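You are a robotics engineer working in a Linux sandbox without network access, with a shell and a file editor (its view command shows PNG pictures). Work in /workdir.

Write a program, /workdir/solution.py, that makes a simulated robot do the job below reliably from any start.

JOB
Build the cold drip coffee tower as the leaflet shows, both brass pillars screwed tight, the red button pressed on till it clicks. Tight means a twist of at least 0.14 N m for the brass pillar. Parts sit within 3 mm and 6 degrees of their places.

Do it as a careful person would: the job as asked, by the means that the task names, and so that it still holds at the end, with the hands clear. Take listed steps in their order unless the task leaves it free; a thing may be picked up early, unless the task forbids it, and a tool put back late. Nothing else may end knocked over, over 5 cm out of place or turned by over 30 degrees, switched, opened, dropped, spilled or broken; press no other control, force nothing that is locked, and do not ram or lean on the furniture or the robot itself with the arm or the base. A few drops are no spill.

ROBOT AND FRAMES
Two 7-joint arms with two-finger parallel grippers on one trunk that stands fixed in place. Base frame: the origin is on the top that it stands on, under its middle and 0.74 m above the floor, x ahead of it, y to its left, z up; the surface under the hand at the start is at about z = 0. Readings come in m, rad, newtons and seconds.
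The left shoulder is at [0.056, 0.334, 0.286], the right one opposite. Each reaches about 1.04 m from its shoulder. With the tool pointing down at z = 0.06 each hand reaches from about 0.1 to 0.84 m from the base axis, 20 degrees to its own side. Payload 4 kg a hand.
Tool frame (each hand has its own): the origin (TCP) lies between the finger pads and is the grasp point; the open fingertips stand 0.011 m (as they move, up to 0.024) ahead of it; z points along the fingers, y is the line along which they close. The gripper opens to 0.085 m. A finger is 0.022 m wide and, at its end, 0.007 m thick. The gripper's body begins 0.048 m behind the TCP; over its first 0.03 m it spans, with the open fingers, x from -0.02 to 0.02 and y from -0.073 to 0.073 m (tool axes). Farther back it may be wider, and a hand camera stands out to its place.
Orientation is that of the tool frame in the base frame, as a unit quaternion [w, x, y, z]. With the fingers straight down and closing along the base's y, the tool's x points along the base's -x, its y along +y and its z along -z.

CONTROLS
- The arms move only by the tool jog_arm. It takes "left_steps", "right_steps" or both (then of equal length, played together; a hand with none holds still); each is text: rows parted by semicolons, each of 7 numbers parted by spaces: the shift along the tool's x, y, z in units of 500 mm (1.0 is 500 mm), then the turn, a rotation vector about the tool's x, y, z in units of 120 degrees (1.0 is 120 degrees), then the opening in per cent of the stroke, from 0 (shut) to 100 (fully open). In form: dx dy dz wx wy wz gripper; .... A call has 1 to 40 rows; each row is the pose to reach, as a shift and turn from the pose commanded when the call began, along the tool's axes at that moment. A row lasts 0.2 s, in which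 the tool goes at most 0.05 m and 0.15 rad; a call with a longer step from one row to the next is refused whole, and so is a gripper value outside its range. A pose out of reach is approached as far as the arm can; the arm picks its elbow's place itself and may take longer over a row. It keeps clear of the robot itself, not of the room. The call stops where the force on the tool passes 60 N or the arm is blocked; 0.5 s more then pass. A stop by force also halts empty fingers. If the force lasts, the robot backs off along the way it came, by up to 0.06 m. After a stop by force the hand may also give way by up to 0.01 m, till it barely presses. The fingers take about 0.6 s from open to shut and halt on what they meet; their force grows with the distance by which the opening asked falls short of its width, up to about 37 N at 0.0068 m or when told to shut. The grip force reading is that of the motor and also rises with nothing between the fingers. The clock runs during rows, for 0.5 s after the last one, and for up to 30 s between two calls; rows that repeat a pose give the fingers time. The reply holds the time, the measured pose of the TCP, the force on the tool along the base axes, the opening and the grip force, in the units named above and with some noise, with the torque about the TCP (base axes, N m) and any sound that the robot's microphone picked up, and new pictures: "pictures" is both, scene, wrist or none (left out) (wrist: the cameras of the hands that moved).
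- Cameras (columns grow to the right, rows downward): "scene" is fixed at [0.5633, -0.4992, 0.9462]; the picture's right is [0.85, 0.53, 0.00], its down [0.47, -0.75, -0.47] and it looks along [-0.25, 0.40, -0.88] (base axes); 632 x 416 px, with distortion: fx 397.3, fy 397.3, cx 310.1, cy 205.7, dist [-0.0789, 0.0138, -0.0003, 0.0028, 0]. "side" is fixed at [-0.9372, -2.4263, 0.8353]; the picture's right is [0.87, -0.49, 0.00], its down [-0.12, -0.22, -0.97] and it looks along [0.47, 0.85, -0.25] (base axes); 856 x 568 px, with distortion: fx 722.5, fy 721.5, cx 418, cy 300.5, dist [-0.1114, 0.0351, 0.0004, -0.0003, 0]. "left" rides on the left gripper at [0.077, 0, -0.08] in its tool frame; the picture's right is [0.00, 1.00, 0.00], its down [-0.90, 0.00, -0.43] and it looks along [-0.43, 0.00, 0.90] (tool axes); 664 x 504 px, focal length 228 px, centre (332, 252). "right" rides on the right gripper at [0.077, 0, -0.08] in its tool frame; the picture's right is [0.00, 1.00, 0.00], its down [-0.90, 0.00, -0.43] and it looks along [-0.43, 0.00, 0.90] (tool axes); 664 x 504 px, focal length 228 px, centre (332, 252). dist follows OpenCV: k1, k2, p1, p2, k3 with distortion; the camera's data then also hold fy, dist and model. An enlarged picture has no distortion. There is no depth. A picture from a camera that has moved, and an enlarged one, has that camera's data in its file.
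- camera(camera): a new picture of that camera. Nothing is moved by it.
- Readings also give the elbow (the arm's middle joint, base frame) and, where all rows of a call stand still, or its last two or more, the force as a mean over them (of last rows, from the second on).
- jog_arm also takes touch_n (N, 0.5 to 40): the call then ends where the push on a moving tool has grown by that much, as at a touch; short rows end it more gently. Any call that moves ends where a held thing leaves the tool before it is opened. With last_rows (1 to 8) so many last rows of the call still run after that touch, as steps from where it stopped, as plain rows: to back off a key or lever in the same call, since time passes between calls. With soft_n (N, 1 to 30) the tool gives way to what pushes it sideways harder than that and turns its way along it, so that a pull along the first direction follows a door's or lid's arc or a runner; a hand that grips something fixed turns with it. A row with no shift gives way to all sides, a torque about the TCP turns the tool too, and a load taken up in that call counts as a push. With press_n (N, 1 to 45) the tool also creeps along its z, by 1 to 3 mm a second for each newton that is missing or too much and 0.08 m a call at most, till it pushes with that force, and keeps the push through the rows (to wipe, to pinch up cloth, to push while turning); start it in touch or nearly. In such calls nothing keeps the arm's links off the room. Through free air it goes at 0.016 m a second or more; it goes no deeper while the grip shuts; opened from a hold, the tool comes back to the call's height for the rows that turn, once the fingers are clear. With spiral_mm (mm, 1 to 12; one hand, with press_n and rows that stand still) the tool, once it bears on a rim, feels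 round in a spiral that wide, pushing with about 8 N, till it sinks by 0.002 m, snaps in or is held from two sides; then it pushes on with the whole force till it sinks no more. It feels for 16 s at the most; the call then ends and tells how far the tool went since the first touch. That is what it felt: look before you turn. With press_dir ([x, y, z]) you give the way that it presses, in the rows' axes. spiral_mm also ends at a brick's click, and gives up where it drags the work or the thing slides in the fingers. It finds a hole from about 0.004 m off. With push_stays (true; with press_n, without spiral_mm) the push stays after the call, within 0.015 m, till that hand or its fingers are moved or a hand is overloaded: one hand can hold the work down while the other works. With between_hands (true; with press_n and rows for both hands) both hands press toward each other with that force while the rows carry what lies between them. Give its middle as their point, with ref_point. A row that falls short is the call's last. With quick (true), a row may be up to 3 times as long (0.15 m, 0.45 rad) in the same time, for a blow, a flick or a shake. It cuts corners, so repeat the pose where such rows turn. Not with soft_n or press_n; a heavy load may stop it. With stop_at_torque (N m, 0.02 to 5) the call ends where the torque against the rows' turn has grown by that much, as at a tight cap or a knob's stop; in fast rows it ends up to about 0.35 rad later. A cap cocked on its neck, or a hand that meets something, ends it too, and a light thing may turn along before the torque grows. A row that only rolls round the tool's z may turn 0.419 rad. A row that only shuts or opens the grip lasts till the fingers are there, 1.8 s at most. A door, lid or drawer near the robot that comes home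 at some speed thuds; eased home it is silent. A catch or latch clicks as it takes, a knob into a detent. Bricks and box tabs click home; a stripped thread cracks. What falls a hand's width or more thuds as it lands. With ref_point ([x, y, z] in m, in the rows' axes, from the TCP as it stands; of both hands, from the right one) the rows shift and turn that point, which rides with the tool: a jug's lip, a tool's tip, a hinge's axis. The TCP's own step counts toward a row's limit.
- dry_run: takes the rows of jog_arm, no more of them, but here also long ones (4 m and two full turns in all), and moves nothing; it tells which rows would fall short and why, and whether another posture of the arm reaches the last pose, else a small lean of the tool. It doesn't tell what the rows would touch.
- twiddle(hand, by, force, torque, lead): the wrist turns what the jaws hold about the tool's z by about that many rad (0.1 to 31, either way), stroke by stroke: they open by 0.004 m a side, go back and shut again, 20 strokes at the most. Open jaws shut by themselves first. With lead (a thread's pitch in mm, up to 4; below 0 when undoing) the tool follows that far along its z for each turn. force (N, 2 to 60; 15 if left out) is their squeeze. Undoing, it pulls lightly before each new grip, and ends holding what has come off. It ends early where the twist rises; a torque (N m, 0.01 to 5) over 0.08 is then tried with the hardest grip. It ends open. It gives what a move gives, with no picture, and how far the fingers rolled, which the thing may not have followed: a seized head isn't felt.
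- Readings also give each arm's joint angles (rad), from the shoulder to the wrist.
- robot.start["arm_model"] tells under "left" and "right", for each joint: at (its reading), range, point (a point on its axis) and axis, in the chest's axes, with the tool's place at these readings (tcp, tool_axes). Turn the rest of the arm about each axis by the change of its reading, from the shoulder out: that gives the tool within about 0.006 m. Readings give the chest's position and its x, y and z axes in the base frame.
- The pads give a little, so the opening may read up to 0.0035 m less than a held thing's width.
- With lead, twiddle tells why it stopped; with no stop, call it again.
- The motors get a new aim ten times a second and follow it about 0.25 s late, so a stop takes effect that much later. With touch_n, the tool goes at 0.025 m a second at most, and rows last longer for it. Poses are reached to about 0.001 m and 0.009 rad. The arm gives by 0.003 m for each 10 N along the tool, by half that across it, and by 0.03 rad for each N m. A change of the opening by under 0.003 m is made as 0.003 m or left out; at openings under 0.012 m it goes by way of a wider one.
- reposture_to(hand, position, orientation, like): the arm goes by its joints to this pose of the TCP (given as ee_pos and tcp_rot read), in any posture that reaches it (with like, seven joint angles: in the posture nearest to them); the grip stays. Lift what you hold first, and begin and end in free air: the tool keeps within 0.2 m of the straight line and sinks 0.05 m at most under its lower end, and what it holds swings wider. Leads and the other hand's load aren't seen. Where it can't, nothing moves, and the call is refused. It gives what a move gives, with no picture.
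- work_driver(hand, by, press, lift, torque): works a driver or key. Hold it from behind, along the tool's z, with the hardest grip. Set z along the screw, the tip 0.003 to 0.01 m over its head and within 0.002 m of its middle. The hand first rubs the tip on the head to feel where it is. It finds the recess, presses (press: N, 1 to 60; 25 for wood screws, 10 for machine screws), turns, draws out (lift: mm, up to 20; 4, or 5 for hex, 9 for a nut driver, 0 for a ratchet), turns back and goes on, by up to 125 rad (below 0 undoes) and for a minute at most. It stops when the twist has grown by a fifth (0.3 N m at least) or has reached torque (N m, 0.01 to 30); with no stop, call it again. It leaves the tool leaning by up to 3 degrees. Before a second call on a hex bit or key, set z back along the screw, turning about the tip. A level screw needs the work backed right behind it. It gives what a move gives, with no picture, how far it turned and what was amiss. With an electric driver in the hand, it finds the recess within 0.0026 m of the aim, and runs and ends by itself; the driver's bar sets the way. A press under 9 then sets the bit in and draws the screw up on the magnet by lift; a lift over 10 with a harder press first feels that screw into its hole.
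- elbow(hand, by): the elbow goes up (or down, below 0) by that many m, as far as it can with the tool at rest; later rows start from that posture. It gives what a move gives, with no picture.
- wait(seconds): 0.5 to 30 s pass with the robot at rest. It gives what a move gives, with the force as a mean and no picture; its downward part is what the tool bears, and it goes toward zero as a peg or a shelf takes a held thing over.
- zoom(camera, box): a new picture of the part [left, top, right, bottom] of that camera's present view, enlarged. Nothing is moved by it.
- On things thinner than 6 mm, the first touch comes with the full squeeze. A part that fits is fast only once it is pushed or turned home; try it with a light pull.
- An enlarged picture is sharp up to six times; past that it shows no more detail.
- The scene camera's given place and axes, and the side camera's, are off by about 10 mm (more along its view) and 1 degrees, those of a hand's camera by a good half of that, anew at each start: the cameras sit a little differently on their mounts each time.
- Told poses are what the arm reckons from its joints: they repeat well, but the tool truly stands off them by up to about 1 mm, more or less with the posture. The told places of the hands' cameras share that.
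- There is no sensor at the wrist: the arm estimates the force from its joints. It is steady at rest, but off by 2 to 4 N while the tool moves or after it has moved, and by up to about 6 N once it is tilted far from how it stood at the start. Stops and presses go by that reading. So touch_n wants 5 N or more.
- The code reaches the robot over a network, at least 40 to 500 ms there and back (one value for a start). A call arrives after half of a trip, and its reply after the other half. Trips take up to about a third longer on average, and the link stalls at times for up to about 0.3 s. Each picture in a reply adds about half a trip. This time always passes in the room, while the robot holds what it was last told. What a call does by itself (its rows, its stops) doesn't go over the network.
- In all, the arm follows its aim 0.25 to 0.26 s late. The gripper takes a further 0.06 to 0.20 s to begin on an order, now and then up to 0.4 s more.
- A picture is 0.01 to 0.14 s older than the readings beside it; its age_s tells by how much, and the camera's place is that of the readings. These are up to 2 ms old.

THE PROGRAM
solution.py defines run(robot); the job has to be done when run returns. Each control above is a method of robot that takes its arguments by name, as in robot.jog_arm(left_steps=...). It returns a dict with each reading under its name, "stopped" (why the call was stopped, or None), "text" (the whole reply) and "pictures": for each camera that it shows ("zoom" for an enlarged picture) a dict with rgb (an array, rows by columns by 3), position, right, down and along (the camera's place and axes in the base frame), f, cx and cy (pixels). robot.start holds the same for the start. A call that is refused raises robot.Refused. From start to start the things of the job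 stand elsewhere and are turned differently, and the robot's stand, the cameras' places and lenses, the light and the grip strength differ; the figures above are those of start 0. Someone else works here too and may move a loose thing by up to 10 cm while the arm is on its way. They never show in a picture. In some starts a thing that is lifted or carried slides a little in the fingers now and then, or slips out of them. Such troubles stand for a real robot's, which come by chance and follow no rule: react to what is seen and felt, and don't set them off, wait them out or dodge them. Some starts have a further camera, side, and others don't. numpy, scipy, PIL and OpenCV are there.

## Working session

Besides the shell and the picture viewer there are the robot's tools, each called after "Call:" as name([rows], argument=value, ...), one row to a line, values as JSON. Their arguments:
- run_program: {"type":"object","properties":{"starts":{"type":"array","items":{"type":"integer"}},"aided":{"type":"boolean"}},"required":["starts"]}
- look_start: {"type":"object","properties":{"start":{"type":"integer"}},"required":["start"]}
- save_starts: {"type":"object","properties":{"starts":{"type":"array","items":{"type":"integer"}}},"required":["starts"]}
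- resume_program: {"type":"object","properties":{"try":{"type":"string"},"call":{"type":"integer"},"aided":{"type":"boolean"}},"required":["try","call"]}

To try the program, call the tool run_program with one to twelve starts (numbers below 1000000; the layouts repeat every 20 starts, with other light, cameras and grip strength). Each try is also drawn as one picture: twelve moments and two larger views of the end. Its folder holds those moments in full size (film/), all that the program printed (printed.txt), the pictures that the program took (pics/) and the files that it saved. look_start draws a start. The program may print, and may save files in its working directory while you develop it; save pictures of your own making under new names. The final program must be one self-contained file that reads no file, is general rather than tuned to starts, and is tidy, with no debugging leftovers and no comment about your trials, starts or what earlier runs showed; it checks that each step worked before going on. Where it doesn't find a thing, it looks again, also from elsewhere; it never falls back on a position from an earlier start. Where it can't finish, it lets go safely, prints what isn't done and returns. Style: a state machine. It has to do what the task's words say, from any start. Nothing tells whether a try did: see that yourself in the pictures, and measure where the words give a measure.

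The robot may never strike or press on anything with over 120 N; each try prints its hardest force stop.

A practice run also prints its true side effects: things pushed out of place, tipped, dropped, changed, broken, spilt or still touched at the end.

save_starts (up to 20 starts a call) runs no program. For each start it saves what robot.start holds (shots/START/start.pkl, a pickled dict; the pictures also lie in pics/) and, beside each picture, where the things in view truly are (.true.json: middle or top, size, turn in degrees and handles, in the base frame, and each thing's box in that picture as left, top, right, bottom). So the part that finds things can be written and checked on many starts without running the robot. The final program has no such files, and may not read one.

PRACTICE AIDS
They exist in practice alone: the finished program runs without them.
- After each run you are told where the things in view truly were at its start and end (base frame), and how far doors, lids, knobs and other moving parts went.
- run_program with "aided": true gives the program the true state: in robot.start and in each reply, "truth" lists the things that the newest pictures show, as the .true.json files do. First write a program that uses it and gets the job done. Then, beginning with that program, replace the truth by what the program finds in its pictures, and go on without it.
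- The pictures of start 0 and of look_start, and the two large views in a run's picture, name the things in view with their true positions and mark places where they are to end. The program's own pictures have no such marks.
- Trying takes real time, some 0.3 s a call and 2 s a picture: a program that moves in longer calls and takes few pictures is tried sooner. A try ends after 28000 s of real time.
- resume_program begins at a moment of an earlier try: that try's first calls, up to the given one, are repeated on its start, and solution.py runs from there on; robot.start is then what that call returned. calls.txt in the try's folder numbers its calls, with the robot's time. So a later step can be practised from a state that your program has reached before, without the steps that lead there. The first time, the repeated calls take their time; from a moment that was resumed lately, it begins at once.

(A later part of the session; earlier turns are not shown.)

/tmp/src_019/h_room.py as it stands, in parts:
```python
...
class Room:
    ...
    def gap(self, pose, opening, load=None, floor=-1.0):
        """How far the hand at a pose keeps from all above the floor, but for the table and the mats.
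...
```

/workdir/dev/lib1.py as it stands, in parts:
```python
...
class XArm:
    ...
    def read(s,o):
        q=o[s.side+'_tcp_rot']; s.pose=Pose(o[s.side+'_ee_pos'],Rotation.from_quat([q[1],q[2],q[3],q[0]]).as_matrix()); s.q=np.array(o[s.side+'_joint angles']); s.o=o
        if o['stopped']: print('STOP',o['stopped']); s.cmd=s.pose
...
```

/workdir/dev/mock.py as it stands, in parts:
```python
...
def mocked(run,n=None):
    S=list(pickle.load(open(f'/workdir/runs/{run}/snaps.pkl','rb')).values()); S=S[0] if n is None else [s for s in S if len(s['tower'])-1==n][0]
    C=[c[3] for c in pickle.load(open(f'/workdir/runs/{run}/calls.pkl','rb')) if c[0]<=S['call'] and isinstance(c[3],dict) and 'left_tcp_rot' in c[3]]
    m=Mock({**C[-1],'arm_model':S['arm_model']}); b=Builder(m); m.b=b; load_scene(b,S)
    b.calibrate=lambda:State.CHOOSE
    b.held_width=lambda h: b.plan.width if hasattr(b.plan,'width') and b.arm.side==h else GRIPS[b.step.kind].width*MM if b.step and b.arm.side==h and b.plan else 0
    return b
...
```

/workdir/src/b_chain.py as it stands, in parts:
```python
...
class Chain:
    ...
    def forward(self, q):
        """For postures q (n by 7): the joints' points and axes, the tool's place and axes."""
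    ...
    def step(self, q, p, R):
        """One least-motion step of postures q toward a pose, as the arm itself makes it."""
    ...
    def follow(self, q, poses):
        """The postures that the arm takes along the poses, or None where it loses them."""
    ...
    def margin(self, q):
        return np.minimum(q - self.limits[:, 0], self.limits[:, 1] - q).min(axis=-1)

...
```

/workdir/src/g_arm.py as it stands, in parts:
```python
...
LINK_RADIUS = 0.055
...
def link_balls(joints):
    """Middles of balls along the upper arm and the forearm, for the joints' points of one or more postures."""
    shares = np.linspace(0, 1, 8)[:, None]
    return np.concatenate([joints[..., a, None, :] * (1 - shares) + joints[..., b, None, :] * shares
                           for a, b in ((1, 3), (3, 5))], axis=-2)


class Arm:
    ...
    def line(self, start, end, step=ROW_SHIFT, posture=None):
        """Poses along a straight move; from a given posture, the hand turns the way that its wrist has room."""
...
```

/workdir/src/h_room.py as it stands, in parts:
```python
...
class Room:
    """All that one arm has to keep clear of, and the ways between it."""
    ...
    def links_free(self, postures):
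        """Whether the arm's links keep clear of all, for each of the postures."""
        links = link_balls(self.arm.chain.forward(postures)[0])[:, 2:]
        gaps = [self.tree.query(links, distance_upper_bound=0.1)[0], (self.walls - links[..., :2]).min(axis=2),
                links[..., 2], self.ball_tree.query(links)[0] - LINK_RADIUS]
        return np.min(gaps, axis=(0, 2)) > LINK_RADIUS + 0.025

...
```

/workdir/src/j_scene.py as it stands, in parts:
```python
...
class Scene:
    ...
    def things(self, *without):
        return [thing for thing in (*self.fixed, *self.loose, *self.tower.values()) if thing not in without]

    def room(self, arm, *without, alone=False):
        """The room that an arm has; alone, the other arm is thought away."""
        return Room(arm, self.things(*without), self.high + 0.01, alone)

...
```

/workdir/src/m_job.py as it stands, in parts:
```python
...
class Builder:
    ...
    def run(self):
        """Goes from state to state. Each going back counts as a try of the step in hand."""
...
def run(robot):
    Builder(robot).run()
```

```bash
cd /workdir; cat src/f_search.py; cat dev/common.py dev/sub.py dev/lg.sh dev/ev.sh dev/resume.py dev/build.py
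```

```text
# ------------------------------------------------------------ finding things

SUPPORTS = ("mat", "socket", "ring")
ROBOT_FEET = np.array([(0.06, 0.33), (0, 0), (0.06, -0.33)])


def nearest_views(views, thing, count):
    """The views that show the thing largest."""
    views = [view for view in views if view.camera.local(thing.middle)[2] > 0.03 and view.shows(
        view.project(thing.middle), -thing.shape.size / view.pixel_size(thing.middle))]
    return sorted(views, key=lambda view: norm(view.camera.p - thing.middle) / view.f
                  * (1 + view.hides(thing.middle) + ~view.shows(view.project(thing.middle))))[:count]


def merit(edges, colour, seen):
    return edges * np.sqrt(np.clip(colour / 0.6, 0, 1)) * np.minimum(seen / 0.55, 1)


def evidence(thing, views, others=(), focus=None):
    """How surely (0 to 1) the views show the thing where it is thought to be, by its edges and colour."""
    edges, colours, seen = 0.0, [], [1e-6]
    for view in views:
        eye = thing.pose.local(view.camera.p)
        points, _, _, weights = thing.shape.edges(eye)
        whole = weights[norm(points - focus[0]) < focus[1]].sum() if focus else weights.sum()
        points, tangents, weights = seen_edges(view, thing, others, focus)
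        if len(points) > 3:
            uv, normals = image_normals(view, thing.pose.apply(points), tangents @ thing.pose.R.T)
            tensor = view.edge_tensor(max(1, 0.3 * MM / view.pixel_size(thing.middle)))
            edges += edge_response(tensor, uv[None], normals)[0] @ weights / whole
            seen.append(weights.sum() / whole)
        skin = thing.pose.apply(thing.shape.skin(eye))
        skin = skin[in_sight(view, skin, others) > 0.5]
        if len(skin):
            colours.extend(likeness(sample(view.tones, view.project(skin)[None])[0], COLOURS[thing.kind]))
    return merit(edges / sum(seen), np.mean(colours or [0.3]), max(seen))


class Search:
    """Looks in some views for a thing of one kind, among the things that are known already.

    A fallen thing may lie any way up. With a level it rests at that height, else on the table or a mat.
    """

    def __init__(self, kind, views, others, fallen=False, level=None):
        self.kind, self.shape, self.views, self.others = kind, SHAPES[kind], views, others
        self.fallen, self.level = fallen, level
        self.step = float(np.clip(0.1 * self.shape.radius + 0.0015, 0.002, 0.012))
        blocks = [other.pose.apply(cloud) for other in others if other.kind not in SUPPORTS
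                  for cloud in other.shape.clouds]
        self.maps = {}
        for view in views:
            unexplained = np.float32((view.free == FAR) & (view.depth_before(blocks) == FAR))
            unexplained = cv2.erode(unexplained, np.ones((5, 5)))
            unexplained[[0, -1]], unexplained[:, [0, -1]] = 0, 0
            self.maps[view] = np.uint8(255 * cv2.merge([unexplained, unexplained * likeness(view.tones, COLOURS[kind])]))

    def best(self, low, high):
        """The likeliest thing between two corners of the table, and its evidence."""
        found = [self.near(guess) for guess in self._guesses(low, high)]
        return max((each for each in found if self._vacant(each[0].middle)), key=lambda each: each[1], default=(None, 0))

    def _attitudes(self, tilted):
        """The ways in which the thing may be turned."""
        if not self.shape.round:
            spins = np.radians([-3, 0, 3] if self.kind in ("leaflet", "mat") else np.arange(0, 180, 7.5))
            return [turn(UP * spin) @ turn(-EY * np.pi / 3 * (self.kind == "leaflet")) for spin in spins]
        tilts = [(0.0, 1)] + [(np.radians(16), 8)] * bool(tilted and self.shape.radius > 0.02)
        if self.fallen:
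            tilts += [(tilt, 1 + int(np.sin(tilt) * 450 * self.shape.size + 8 * (tilt < 3)))
                      for tilt in self.shape.fallen_tilts()]
        return [turn(heading(angle) * tilt) for tilt, count in tilts for angle in 2 * np.pi * np.arange(count) / count]

    def _guesses(self, low, high):
        """The few places where a coarse scan makes the thing likeliest."""
        grid = ground_grid(low, high, self.step)
        colour = np.zeros(grid.shape[:2] + (2,), np.float32)
        for view in self.views:
            for height in (0.2, 0.6):
                uv = view.project(grid + UP * ((self.level or 0.006) + height * self.shape.height))
                colour += sample(self.maps[view], uv) / np.float32(255)
        colour = cv2.blur(colour[:, :, 1] / (colour[:, :, 0] + 0.5), (3, 3))
        likely = (cv2.dilate(np.uint8(colour > 0.15), np.ones((7, 7))) > 0) & self._vacant(grid)
        scored = []
        for i, j in np.ndindex(*-(-np.array(likely.shape) // 16)):
            tile = np.s_[16 * i:16 * i + 16, 16 * j:16 * j + 16]
            if likely[tile].any():
                scored += [self._scan(axes, grid[tile][likely[tile]], self.step, 3) for axes in self._attitudes(False)]
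        guesses = []
        for thing, _ in sorted(scored, key=lambda each: -each[1]):
            if len(guesses) < 4 and all(norm(thing.middle - other.middle) > 4 * self.step for other in guesses):
                guesses.append(thing)
        return guesses

    def near(self, guess):
        """The guess after a finer scan and a fit, and its evidence."""
        near = ground_grid((-3 * self.step,) * 2, (3 * self.step,) * 2, self.step / 2).reshape(-1, 3)
        attitudes = self._attitudes(True) if self.shape.round else [
            turn(UP * spin) @ guess.pose.R for spin in np.radians([-4, -2, 0, 2, 4])]
        scored = [self._scan(axes, near + guess.middle * [1, 1, 0], self.step / 2, 4) for axes in attitudes]
        found = []
        for thing, score in sorted(scored, key=lambda each: -each[1] - 0.05 * (each[0].pose.tilt < 0.01))[:2]:
            views, leaning = nearest_views(self.views, thing, 4), self.shape.round and thing.pose.tilt > 0.01
            free = leaning or self.fallen
            leeway = leeway_of([self.step / 2, self.step / 2, 0.004 if free else 0.001], 0.1 * free,
                               0.03 * (not self.shape.round))
            thing = fit(thing, views, leeway, self.others)
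            found.append((thing, evidence(thing, views, self.others) - 0.03 * leaning))
        return max(found, key=lambda each: each[1])

    def _scan(self, axes, places, step, view_count):
        """The best of the places (of its middle, seen from above) for the thing turned that way, and its merit."""
        thing = Thing(self.kind, Pose(-axes @ self.shape.middle, axes))
        level = self.level or support_height(self.others, places, self.kind)[:, None]
        shifts = places + UP * (level - thing.bottom)
        centre = shifts.mean(axis=0)
        edges, seen, colour = 0.0, [np.full(len(shifts), 1e-6)], np.zeros((len(shifts), 2))
        for view in nearest_views(self.views, thing.at(thing.pose.moved(centre)), view_count):
            eye = thing.pose.local(view.camera.p - centre)
            points, tangents, _, weights = (some(rows, 90) for rows in self.shape.edges(eye))
            points, skin = thing.pose.apply(points), thing.pose.apply(some(self.shape.skin(eye), 20))
            normals = image_normals(view, points + centre, tangents @ axes.T)[1]
            uv = view.project(np.concatenate([points, skin]) + shifts[:, None])
            shown = sample(self.maps[view], uv) / np.float32(255)
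            weights = shown[:, :len(points), 0] * weights / weights.sum()
            tensor = view.edge_tensor(max(1, 0.5 * step / view.pixel_size(centre)))
            edges += np.sum(edge_response(tensor, uv[:, :len(points)], normals) * weights, axis=1)
            seen.append(weights.sum(axis=1))
            colour += shown[:, len(points):].sum(axis=1)
        merits = merit(edges / sum(seen), colour[:, 1] / (colour[:, 0] + 1), np.max(seen, axis=0))
        return thing.at(thing.pose.moved(shifts[np.argmax(merits)])), merits.max()

    def _vacant(self, places):
        """Whether the thing's middle can be at each of the places, for all the other things."""
        vacant = np.all(norm(places[..., None, :2] - ROBOT_FEET) > 0.055, axis=-1) | (self.kind in ("leaflet", "mat"))
        for other in self.others:
            if self.level and (other.top < self.level + MM or other.kind == "base"):
                continue
            if other.kind == self.kind or other.kind not in SUPPORTS and other.pose.tilt < 0.5:
                vacant &= other.shape.outside(other.pose.local(places)) > min(0.3 * self.shape.radius, 0.02)
        return vacant


def support_height(things, places, kind):
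    """The height at which a thing of that kind rests at each of the places."""
    height = np.zeros(len(places))
    for mat in things:
        if mat.kind == "mat" != kind:
            on_it = np.all(np.abs(mat.pose.local(places))[:, :2] < mat.shape.bodies[0].half[:2], axis=1)
            height[on_it] = mat.shape.height + 0.008 * (kind in ("coaster", "deck"))
    return height


def table_bounds(views):
    """The corners of the wooden top."""
    grid = ground_grid((-0.06, -0.8), (0.9, 0.9), 0.01)
    wooden, seen = np.zeros((2,) + grid.shape[:2])
    for view in views:
        uv = view.project(grid)
        shown = view.shows(uv) & ~view.hides(grid)
        wooden, seen = wooden + shown * likeness(sample(view.tones, uv), WOOD), seen + shown
    wooden = cv2.morphologyEx(np.uint8(wooden > 0.35 * seen + 0.01), cv2.MORPH_OPEN, np.ones((3, 3))) > 0
    x, y = grid[wooden.sum(axis=1) > 10, 0, 0], grid[0, wooden.sum(axis=0) > 10, 1]
    return np.array([x.min(), y.min()]), np.array([x.max(), y.max()])
import sys,glob,json,pickle,os,time
for _f in sorted(glob.glob('/workdir/src/*.py')): exec(compile(open(_f).read(),_f,'exec'))
np.set_printoptions(precision=3,suppress=True,linewidth=170)
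def pic(f):
    j=json.load(open(f[:-3]+'json')); j['rgb']=cv2.imread(f)[:,:,::-1]
    if isinstance(j['right'],dict): j['arms']=dict(right=j['right'],left=j['left']); j['right']=np.cross(j['down'],j['along'])
    return j
def mstr(m): return np.r_[m.p*1000,np.degrees(turn_vector(m.R))]
_M={}
def mount_of(d,side):
    if (d,side) not in _M: _M[d,side]=calibrate([View(pic(f'{d}/pics/000_{side}.png')),View(pic(f'{d}/cal_{side}.png'))])[0]
    return _M[d,side]
def truth(s):
    return list({(t['name'],tuple(t['centre'])):t for f in glob.glob(f'/workdir/shots/{s%20}/pics/*.true.json') for t in json.load(open(f))['things']}.values())
def overlay(v,things,others=(),gam=.7,k=1):
    im=(255*np.clip(v.rgb/255,0,1)**gam).astype(np.uint8)[:,:,::-1].copy()
    if k!=1: im=cv2.resize(im,None,fx=k,fy=k,interpolation=cv2.INTER_CUBIC)
    for t in things:
        p,_,w=seen_edges(v,t,[o for o in others if o is not t])
        for (a,b),ww in zip(v.project(t.pose.apply(p))*k-.5,w):
            cv2.circle(im,(int(a*16),int(b*16)),14,(0,255,0) if ww>.9 else (255,255,0) if ww>.4 else (255,0,255),-1,cv2.LINE_AA,4)
    return im
def sheet(ims,cols,out='/workdir/dev/t.png'):
    ims=list(ims)
    while len(ims)%cols: ims.append(ims[0]*0)
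    cv2.imwrite(out,np.vstack([np.hstack(ims[i:i+cols]) for i in range(0,len(ims),cols)]))
def pstr(p): return f'{p.p*1000} tilt {np.degrees(p.axis[:2])} yaw {np.degrees(p.yaw):.2f}'
KIND={'drip tower base':'base','cork coaster':'coaster','glass carafe':'carafe','carafe collar':'collar','walnut deck':'deck','pillar finial':'finial','amber coffee chamber':'chamber','stem filter':'filter','drip spreader':'spreader','drip valve seat':'seat','valve rod':'rod','blue water tank':'tank','tank lid':'lid','brass pillar':'pillar'}
def true_things(s):
    out=[]
    for t in truth(s):
        k=KIND.get(t['name'],'button'); th=Thing(k,upright(np.array(t['centre'])-SHAPES[k].middle,np.radians(t['yaw']))); th.tilt=t['tilt']; out.append(th)
    return out
def survey006(st):
    d=f'runs/006_start{st}/pics'; V=[]
    for side,z in(('right','001'),('left','002')):
        m=calibrate([View(pic(f'{d}/000_{side}.png')),View(pic(f'{d}/{z}_zoom.png'))])[0]
        g=white_balance(View(pic(f'{d}/000_{side}.png'),m)); V+=[View(pic(f),m,gain=g,robot_blocks=COLS) for f in sorted(glob.glob(f'{d}/0*_{side}.png'))]
    return V
def topview(V,z=0.008,x=(-.05,.8),y=(-.65,.75),res=.001):
    g=np.stack(np.meshgrid(np.arange(x[1],x[0],-res),np.arange(y[1],y[0],-res),[z],indexing='ij'),-1)[:,:,0]; acc=0;n=0
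    for v in V:
        uv=v.project(g); w=(v.shows(uv)&~v.hides(g)&(v.camera.local(g)[...,2]>.05))/norm(g-v.camera.p)**14
        acc=acc+sample(v.rgb,uv)*w[...,None]; n=n+w
    im=(255*(acc/(n[...,None]+1e-9)/255)**.7).astype(np.uint8)[:,:,::-1].copy()
    for a in np.arange(-.6,.8,.1):
        r,c=int((x[1]-a)/res),int((y[1]-a)/res); cv2.line(im,(0,r),(9999,r),(255,0,255),1); cv2.line(im,(c,0),(c,9999),(255,0,255),1); cv2.putText(im,f'{a:.1f}',(c,10),0,.4,(0,0,255)); cv2.putText(im,f'{a:.1f}',(0,r),0,.4,(0,0,255))
    return im

COLS=[np.concatenate([swept((r,z),np.arange(12)*np.pi/6) for z in (z0,z0+.05)])+[x,y,0] for x,y,r,h in((.056,.334,.05,.35),(.056,-.334,.05,.35),(0,0,.06,.1)) for z0 in np.arange(0,h,.05)]
def sub(f,*pairs):
    f=f if f[0]=='/' else '/workdir/'+f; s=open(f).read()
    for a,b in zip(pairs[::2],pairs[1::2]):
        assert s.count(a)==1,(f,s.count(a),a); s=s.replace(a,b)
    open(f,'w').write(s)
def between(f,a,b,new):
    f=f if f[0]=='/' else '/workdir/'+f; s=open(f).read(); i=s.index(a); j=s.index(b,i) if b else len(s); open(f,'w').write(s[:i]+new+s[j:])
#!/bin/sh
# lg.sh RUN : compact log
grep -v '^  search' /workdir/runs/$1/log.txt | grep -v '^locate\|^release\|^pick\|^insert\|^align\|^verify\|^carry\|  grip \|touch_n.: 12}.*g[0-9.]* $\|touch_n.: 7.0}.*g[0-9.]* $' | sed 's/lean\[0\. 0\.\] //; s/stopped in row //; s/ (\(left\|right\) hand)//; s/  */ /g' | cut -c1-${2:-210}
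#!/bin/sh
# ev.sh RUN : only the notable events
grep -n '!!\|GRIPDIP\|SLID\|GONE\|spiral\|^set_down\|^search\|^recover\|REFUSED\|Traceback\|Error\|heard: [^s]' /workdir/runs/$1/log.txt | sed 's/lean\[0\. 0\.\] //; s/stopped in row //; s/ (\(left\|right\) hand)//; s/  */ /g' | cut -c1-${2:-200}
"""resume.py RUN NBUILT [STOP_AFTER] : builds a solution that resumes when NBUILT steps were done"""
import sys,pickle,subprocess,numpy as np
d=sys.argv[1]; S=pickle.load(open(f'/workdir/runs/{d}/snaps.pkl','rb')); n=int(sys.argv[2])
s=[v for v in S.values() if len(v['tower'])-1==n][0]
if 'arm_model' not in s: s['arm_model']={h:{k:np.array(v).tolist() for k,v in m.items()} for h,m in pickle.load(open(f'/workdir/runs/{d}/calls.pkl','rb'))[0][3]['arm_model'].items()}
open('/tmp/snap.py','w').write(f'SNAP={s!r}\nCALL0={s["call"]}\n'+(f'STOP_AFTER={sys.argv[3]}\n' if len(sys.argv)>3 else ''))
subprocess.run(['python3','/workdir/dev/build.py','/tmp/snap.py','/workdir/dev/tail_log.py']); print('resume',d,'call',s['call'])
"""build.py [tail.py]: concatenates src (+ a dev tail) into solution.py"""
import sys,glob
s=''.join(open(f).read() for f in sorted(glob.glob('/workdir/src/*.py')))
for t in sys.argv[1:]: s+='\n\n'+open(t).read()
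open('/workdir/solution.py','w').write(s)
compile(s,'solution.py','exec'); print(len(s.splitlines()),'lines')
```

```bash
cd /workdir; cat > dev/why.py <<'EOF'
"""why.py RUN STEP : reasons of route failures in that step"""
import sys,collections; _A=sys.argv[1:]
exec(open('/workdir/dev/mock.py').read())
C=collections.Counter(); VERBOSE=0
_e=Room.extend
def extend(self,way,end,opening=None,least=0.0):
    o=_e(self,way,end,opening,least)
    if o is None and way is not None:
        chain,leg=self.arm.chain,self.arm.line(way.pose,end,.04,way.posture); Q=chain.follow(way.posture,leg); tag=f'{self.arm.side[0]} {"FIRST " if not way.rows else ""}{np.round(way.pose.p,2)}->{np.round(end.p,2)}'
        if Q is None: r='lost'
        elif chain.margin(Q).min()<min(JOINT_MARGIN,chain.margin(way.posture)-.005):
            q=Q[np.argmin(chain.margin(Q))]; L=chain.limits; r='J%d'%(1+np.argmin(np.minimum(q-L[:,0],L[:,1]-q)))
        elif not self.links_free(Q)[2*(not way.rows):].all():
            f=self.links_free(Q); links=link_balls(chain.forward(Q[~f][-1:])[0])[:,2:]
            g=[self.tree.query(links)[0],(self.walls-links[...,:2]).min(axis=2),links[...,2],self.ball_tree.query(links)[0]-LINK_RADIUS]
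            k=np.argmin([x.min() for x in g]); r=['things','wall','table','robot'][k]+f' {g[k].min():.3f}'+str(np.round(self.balls[self.ball_tree.query(links)[1][0,np.argmin(g[3])]],2) if k==3 else '')
        else: r=f'gap least {least*1e3:.1f} hand {min(self.gap(p,opening) for p in leg)*1e3:.1f} load {min(self.gap(p,opening,self.arm.load) for p in leg)*1e3:.1f}'
        C[tag,r]+=1
    return o
Room.extend=extend; _g=grips; _p=placings
def grips(room,part,lean): o=_g(room,part,lean); C[f'grips {room.arm.side} {np.degrees(lean):.0f} n={len(o)}','']+=1; return o
def placings(room,*a): o=_p(room,*a); C[f'placings {room.arm.side} n={len(o)}','']+=1; return o
b=mocked(_A[0],0)
for name in('approach','carry','set_down'):
    def f(name=name):
        C.clear(); q=[a.posture for a in b.arms]
        try: return getattr(Builder,name)(b)
        finally:
            if b.step.name==_A[1]:
                print(name,b.arm.side,np.round(b.part.middle,2),'q',np.round(q[b.arm.side=='left'],1)); print('   '+'; '.join(f'{k[0]} {k[1]} x{n}' for k,n in (list(C.items()) if len(C)<14 else C.most_common(14))))
                if name!='approach' and len(_A)<3: sys.exit()
    setattr(b,name,f)
b.run()
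EOF
export OMP_NUM_THREADS=1
(python3 dev/why.py 020_start41 lid; python3 dev/why.py 021_start53 tank;python3 dev/why.py 021_start55 "second finial") > /tmp/a.txt 2>&1 &
(python3 dev/why.py 021_start57 chamber; python3 dev/why.py 021_start59 chamber; python3 dev/why.py 019_start2 "second finial"; python3 dev/why.py 019_start5 chamber) > /tmp/b.txt 2>&1; wait; grep -A1 '^carry' /tmp/a.txt /tmp/b.txt | cut -c1-900
```

```text
/tmp/a.txt:carry left [ 0.16 -0.33  0.02] q [ 1.   1.2 -0.9  0.9  0.6  1.2 -1.8]
/tmp/a.txt-   placings left n=24  x2; l FIRST [ 0.16 -0.33  0.08]->[ 0.16 -0.33  0.17] gap least 4.5 hand 23.1 load 1.3 x4; l FIRST [ 0.16 -0.33  0.08]->[ 0.16 -0.33  0.22] gap least 4.5 hand 23.1 load 1.4 x4; l FIRST [ 0.16 -0.33  0.08]->[ 0.16 -0.33  0.27] gap least 4.5 hand 16.1 load 2.0 x4; l FIRST [ 0.16 -0.33  0.08]->[ 0.16 -0.33  0.32] J4 x4; l FIRST [ 0.16 -0.33  0.08]->[ 0.16 -0.33  0.37] lost x4; l FIRST [ 0.16 -0.33  0.08]->[ 0.16 -0.33  0.42] lost x4; l FIRST [ 0.16 -0.33  0.08]->[ 0.16 -0.33  0.15] gap least 4.5 hand 23.5 load 1.3 x4
--
/tmp/a.txt:carry left [ 0.2  -0.3   0.03] q [ 0.9  1.  -0.8  1.3  0.8  0.9  0.4]
/tmp/a.txt-   placings left n=24  x2; l FIRST [ 0.2  -0.3   0.08]->[ 0.2  -0.3   0.17] gap least 4.9 hand -0.2 load -0.2 x4; l FIRST [ 0.2  -0.3   0.08]->[ 0.2  -0.3   0.22] gap least 4.9 hand -7.5 load -7.5 x4; l FIRST [ 0.2  -0.3   0.08]->[ 0.2  -0.3   0.27] robot 0.079[ 0.15 -0.36  0.57] x4; l FIRST [ 0.2  -0.3   0.08]->[ 0.2  -0.3   0.32] robot 0.077[ 0.17 -0.36  0.63] x4; l FIRST [ 0.2  -0.3   0.08]->[ 0.2  -0.3   0.37] robot 0.078[ 0.18 -0.37  0.69] x4; l FIRST [ 0.2  -0.3   0.08]->[ 0.2  -0.3   0.42] robot 0.078[ 0.18 -0.37  0.69] x4; l FIRST [ 0.2  -0.3   0.08]->[ 0.2  -0.3   0.15] gap least 4.9 hand 4.4 load 4.4 x4
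--
/tmp/a.txt:carry left [0.68 0.34 0.01] q [ 0.   0.9  0.4  1.4 -0.7  0.9 -1.6]
/tmp/a.txt-   placings left n=24  x2; l FIRST [0.68 0.34 0.07]->[0.68 0.34 0.16] gap least 0.6 hand -4.8 load -4.8 x4; l FIRST [0.68 0.34 0.07]->[0.68 0.34 0.21] gap least 0.6 hand -5.3 load -5.3 x4; l FIRST [0.68 0.34 0.07]->[0.68 0.34 0.26] gap least 0.6 hand -4.5 load -4.5 x4; l FIRST [0.68 0.34 0.07]->[0.68 0.34 0.31] gap least 0.6 hand -4.8 load -4.8 x4; l FIRST [0.68 0.34 0.07]->[0.68 0.34 0.36] gap least 0.6 hand -4.4 load -4.4 x4; l FIRST [0.68 0.34 0.07]->[0.68 0.34 0.41] gap least 0.6 hand -4.5 load -4.5 x4; l FIRST [0.68 0.34 0.07]->[0.68 0.34 0.46] J6 x4; l FIRST [0.68 0.34 0.07]->[0.68 0.34 0.13] gap least 0.6 hand -3.8 load -3.8 x4
--
/tmp/b.txt:carry left [ 0.19 -0.29  0.03] q [ 1.1  0.9 -0.5  1.2  0.4  0.9 -0.1]
/tmp/b.txt-   placings left n=20  x2; l FIRST [ 0.19 -0.29  0.08]->[ 0.19 -0.29  0.17] robot 0.069[ 0.14 -0.35  0.51] x4; l FIRST [ 0.19 -0.29  0.08]->[ 0.19 -0.29  0.22] robot 0.066[ 0.14 -0.35  0.51] x4; l FIRST [ 0.19 -0.29  0.08]->[ 0.19 -0.29  0.27] robot 0.061[ 0.15 -0.36  0.57] x4; l FIRST [ 0.19 -0.29  0.08]->[ 0.19 -0.29  0.32] robot 0.060[ 0.17 -0.36  0.63] x4; l FIRST [ 0.19 -0.29  0.08]->[ 0.19 -0.29  0.37] robot 0.062[ 0.19 -0.36  0.68] x4; l FIRST [ 0.19 -0.29  0.08]->[ 0.19 -0.29  0.42] lost x4; l FIRST [ 0.19 -0.29  0.08]->[ 0.19 -0.29  0.15] gap least 12.5 hand 5.3 load 5.3 x4
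--
/tmp/b.txt:carry left [ 0.19 -0.28  0.03] q [ 1.2  0.9 -0.4  1.3  0.3  0.9 -0. ]
/tmp/b.txt-   placings left n=20  x2; l FIRST [ 0.19 -0.28  0.08]->[ 0.19 -0.28  0.17] gap least 13.2 hand 6.6 load 6.6 x4; l FIRST [ 0.19 -0.28  0.08]->[ 0.19 -0.28  0.22] robot 0.077[ 0.13 -0.35  0.51] x4; l FIRST [ 0.19 -0.28  0.08]->[ 0.19 -0.28  0.27] robot 0.074[ 0.15 -0.36  0.57] x4; l FIRST [ 0.19 -0.28  0.08]->[ 0.19 -0.28  0.32] robot 0.074[ 0.17 -0.36  0.63] x4; l FIRST [ 0.19 -0.28  0.08]->[ 0.19 -0.28  0.37] robot 0.078[ 0.19 -0.37  0.69] x4; l FIRST [ 0.19 -0.28  0.08]->[ 0.19 -0.28  0.42] robot 0.078[ 0.19 -0.37  0.69] x4; l FIRST [ 0.19 -0.28  0.08]->[ 0.19 -0.28  0.15] gap least 13.2 hand 8.9 load 8.9 x4
--
/tmp/b.txt:carry right [0.18 0.38 0.02] q [ 1.2  1.1 -0.4  0.9  0.2  1.   0.7]
/tmp/b.txt-   placings right n=24  x2; r FIRST [0.18 0.38 0.08]->[0.18 0.38 0.16] robot 0.062[0.15 0.37 0.51] x4; r FIRST [0.18 0.38 0.08]->[0.18 0.38 0.21] robot 0.051[0.15 0.37 0.51] x4; r FIRST [0.18 0.38 0.08]->[0.18 0.38 0.26] robot 0.043[0.17 0.38 0.56] x4; r FIRST [0.18 0.38 0.08]->[0.18 0.38 0.31] robot 0.042[0.19 0.39 0.61] x4; r FIRST [0.18 0.38 0.08]->[0.18 0.38 0.36] lost x4; r FIRST [0.18 0.38 0.08]->[0.18 0.38 0.41] lost x4; r FIRST [0.18 0.38 0.08]->[0.18 0.38 0.46] lost x4; r FIRST [0.18 0.38 0.08]->[0.18 0.38 0.13] gap least 9.7 hand 1.9 load 1.9 x4
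--
/tmp/b.txt:carry left [ 0.24 -0.41  0.03] q [ 1.2  1.3 -0.6  0.4  0.6  1.4 -0.2]
/tmp/b.txt-   l FIRST [ 0.24 -0.4   0.08]->[ 0.24 -0.4   0.17] lost x4; l FIRST [ 0.24 -0.4   0.08]->[ 0.24 -0.4   0.22] lost x4; l FIRST [ 0.24 -0.4   0.08]->[ 0.24 -0.4   0.27] lost x4; l FIRST [ 0.24 -0.4   0.08]->[ 0.24 -0.4   0.32] lost x4; l FIRST [ 0.24 -0.4   0.08]->[ 0.24 -0.4   0.37] lost x4; l FIRST [ 0.24 -0.4   0.08]->[ 0.24 -0.4   0.42] lost x4; placings left n=20  x2; l [ 0.24 -0.4   0.15]->[0.23 0.11 0.27] lost x2; l [ 0.24 -0.4   0.15]->[0.23 0.1  0.27] lost x2; l [ 0.24 -0.4   0.15]->[0.24 0.12 0.27] lost x2; l [ 0.24 -0.4   0.15]->[0.23 0.09 0.27] lost x2; l [ 0.24 -0.4   0.15]->[0.24 0.13 0.27] lost x2; l [ 0.24 -0.4   0.15]->[0.25 0.14 0.27] lost x2; l [ 0.24 -0.4   0.15]->[0.38 0.2  0.21] lost x2
```

```bash
cd /workdir; cat > /tmp/t.py <<'EOF'
exec(open('/workdir/dev/mock.py').read())
for r in ['021_start55','020_start41','021_start53','020_start44','021_start57']:
    b=mocked(r,0); print(r,b.scene.low,b.scene.high)
    for t in b.scene.things(): print('  ',t.kind,np.round(t.pose.p*1000),round(np.degrees(t.pose.tilt)),end=';')
    print()
EOF
python3 /tmp/t.py; ls shots/15/pics
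```

```text
021_start55 [-0.06 -0.49] [0.73 0.69]
   leaflet [590.  98. 130.] 60;   mat [ 386. -165.   -0.] 0;   mat [384. 364.  -1.] 0;   ring [ 388. -223.    7.] 0;   deck [374. 419.  16.] 0;   deck [464. 419.  16.] 0;   coaster [309. 259.  16.] 0;   tank [ 575. -344.    0.] 0;   collar [ 328. -264.    8.] 0;   chamber [444.  26.   0.] 0;   spreader [152.  -9.   0.] 0;   seat [ 433. -375.    0.] 0;   pillar [469. 298.   8.] 0;   pillar [469. 244.   8.] 0;   filter [ 397. -180.    8.] 0;   finial [418. 314.   8.] 0;   finial [679. 341.   0.] 0;   button [ 276. -158.    8.] 0;   lid [432. -89.   8.] 0;   stand [ 416. -287.    8.] 0;   carafe [ 496. -244.    8.] 0;   base [319. 105.   1.] 0;
020_start41 [-0.06 -0.59] [0.63 0.59]
   leaflet [481.  -1. 127.] 60;   mat [ 286. -265.   -1.] 0;   mat [267. 272.  -1.] 0;   ring [ 288. -323.    7.] 0;   deck [260. 327.  16.] 0;   deck [350. 322.  16.] 0;   coaster [187. 170.  16.] 0;   tank [  94. -429.    0.] 0;   collar [ 361. -161.    8.] 0;   chamber [  24. -111.    0.] 0;   spreader [ 458. -286.    0.] 0;   seat [ 349. -319.    8.] 0;   pillar [346. 147.   8.] 0;   pillar [348. 202.   8.] 0;   filter [ 285. -240.    8.] 0;   finial [348. -64.   0.] 0;   finial [297. 214.   8.] 0;   button [ 467. -393.    0.] 0;   lid [ 162. -331.    6.] 15;   stand [ 316. -387.    8.] 0;   carafe [ 367. -406.    8.] 0;   base [235.   2.  -1.] 0;
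021_start53 [-0.06 -0.49] [0.68 0.69]
   leaflet [540. 105. 129.] 60;   mat [ 335. -165.   -0.] 0;   mat [313. 371.   0.] 0;   ring [ 337. -223.    7.] 0;   deck [397. 419.  16.] 0;   deck [308. 426.  16.] 0;   coaster [230. 272.  16.] 0;   tank [ 208. -305.    5.] 11;   collar [ 452. -256.    7.] 24;   chamber [273. -63.   8.] 0;   spreader [ 164. -145.    0.] 0;   seat [364.  44.   0.] 0;   pillar [392. 298.   8.] 0;   pillar [387. 244.   8.] 0;   filter [ 345. -137.    8.] 0;   finial [337. 310.   8.] 0;   finial [199. 343.   8.] 0;   button [ 465. -387.    0.] 0;   lid [344. -74.   8.] 0;   stand [ 365. -287.    8.] 0;   carafe [123. -21.   0.] 0;   base [236. 110.   1.] 0;
020_start44 [-0.06 -0.49] [0.63 0.69]
   leaflet [480. 112. 130.] 60;   mat [286. 367.  -1.] 0;   mat [ 283. -165.   -0.] 0;   ring [ 285. -223.    8.] 0;   deck [366. 421.  16.] 0;   deck [276. 421.  16.] 0;   coaster [211. 261.  16.] 0;   tank [ 198. -140.    8.] 0;   collar [336. -24.   8.] 0;   chamber [ 214. -406.    0.] 0;   spreader [ 550. -266.    0.] 0;   seat [ 357. -222.    8.] 0;   pillar [371. 301.   8.] 0;   pillar [371. 246.   8.] 0;   filter [ 268. -193.    8.] 0;   finial [296. 301.   8.] 0;   finial [443. 436.   0.] 0;   button [ 312. -418.    0.] 0;   lid [354. 161.   0.] 0;   stand [ 313. -287.    8.] 0;   carafe [131. -16.   0.] 0;   base [209. 102.  -0.] 0;
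021_start57 [-0.06 -0.54] [0.73 0.64]
   leaflet [585.  64. 129.] 60;   mat [ 386. -214.   -0.] 0;   mat [359. 329.  -0.] 0;   ring [ 388. -272.    8.] 0;   deck [352. 384.  16.] 0;   deck [442. 379.  16.] 0;   coaster [277. 229.  16.] 0;   tank [ 535. -416.    0.] 0;   collar [ 332. -138.    8.] 0;   chamber [ 192. -291.    0.] 0;   spreader [ 461. -307.    8.] 0;   seat [ 155. -385.    0.] 0;   pillar [440. 259.   8.] 0;   pillar [436. 204.   8.] 0;   filter [ 396. -187.    8.] 0;   finial [259. 397.   8.] 0;   finial [395. 264.   8.] 0;   button [ 147. -168.    0.] 0;   lid [ 580. -238.    0.] 0;   stand [ 416. -337.    8.] 0;   carafe [438. -26.   0.] 0;   base [275.  59.  -1.] 0;
000_left.json
000_left.png
000_left.true.json
000_right.json
000_right.png
000_right.true.json
000_scene.json
000_scene.png
000_scene.true.json
000_side.json
000_side.png
000_side.true.json
```

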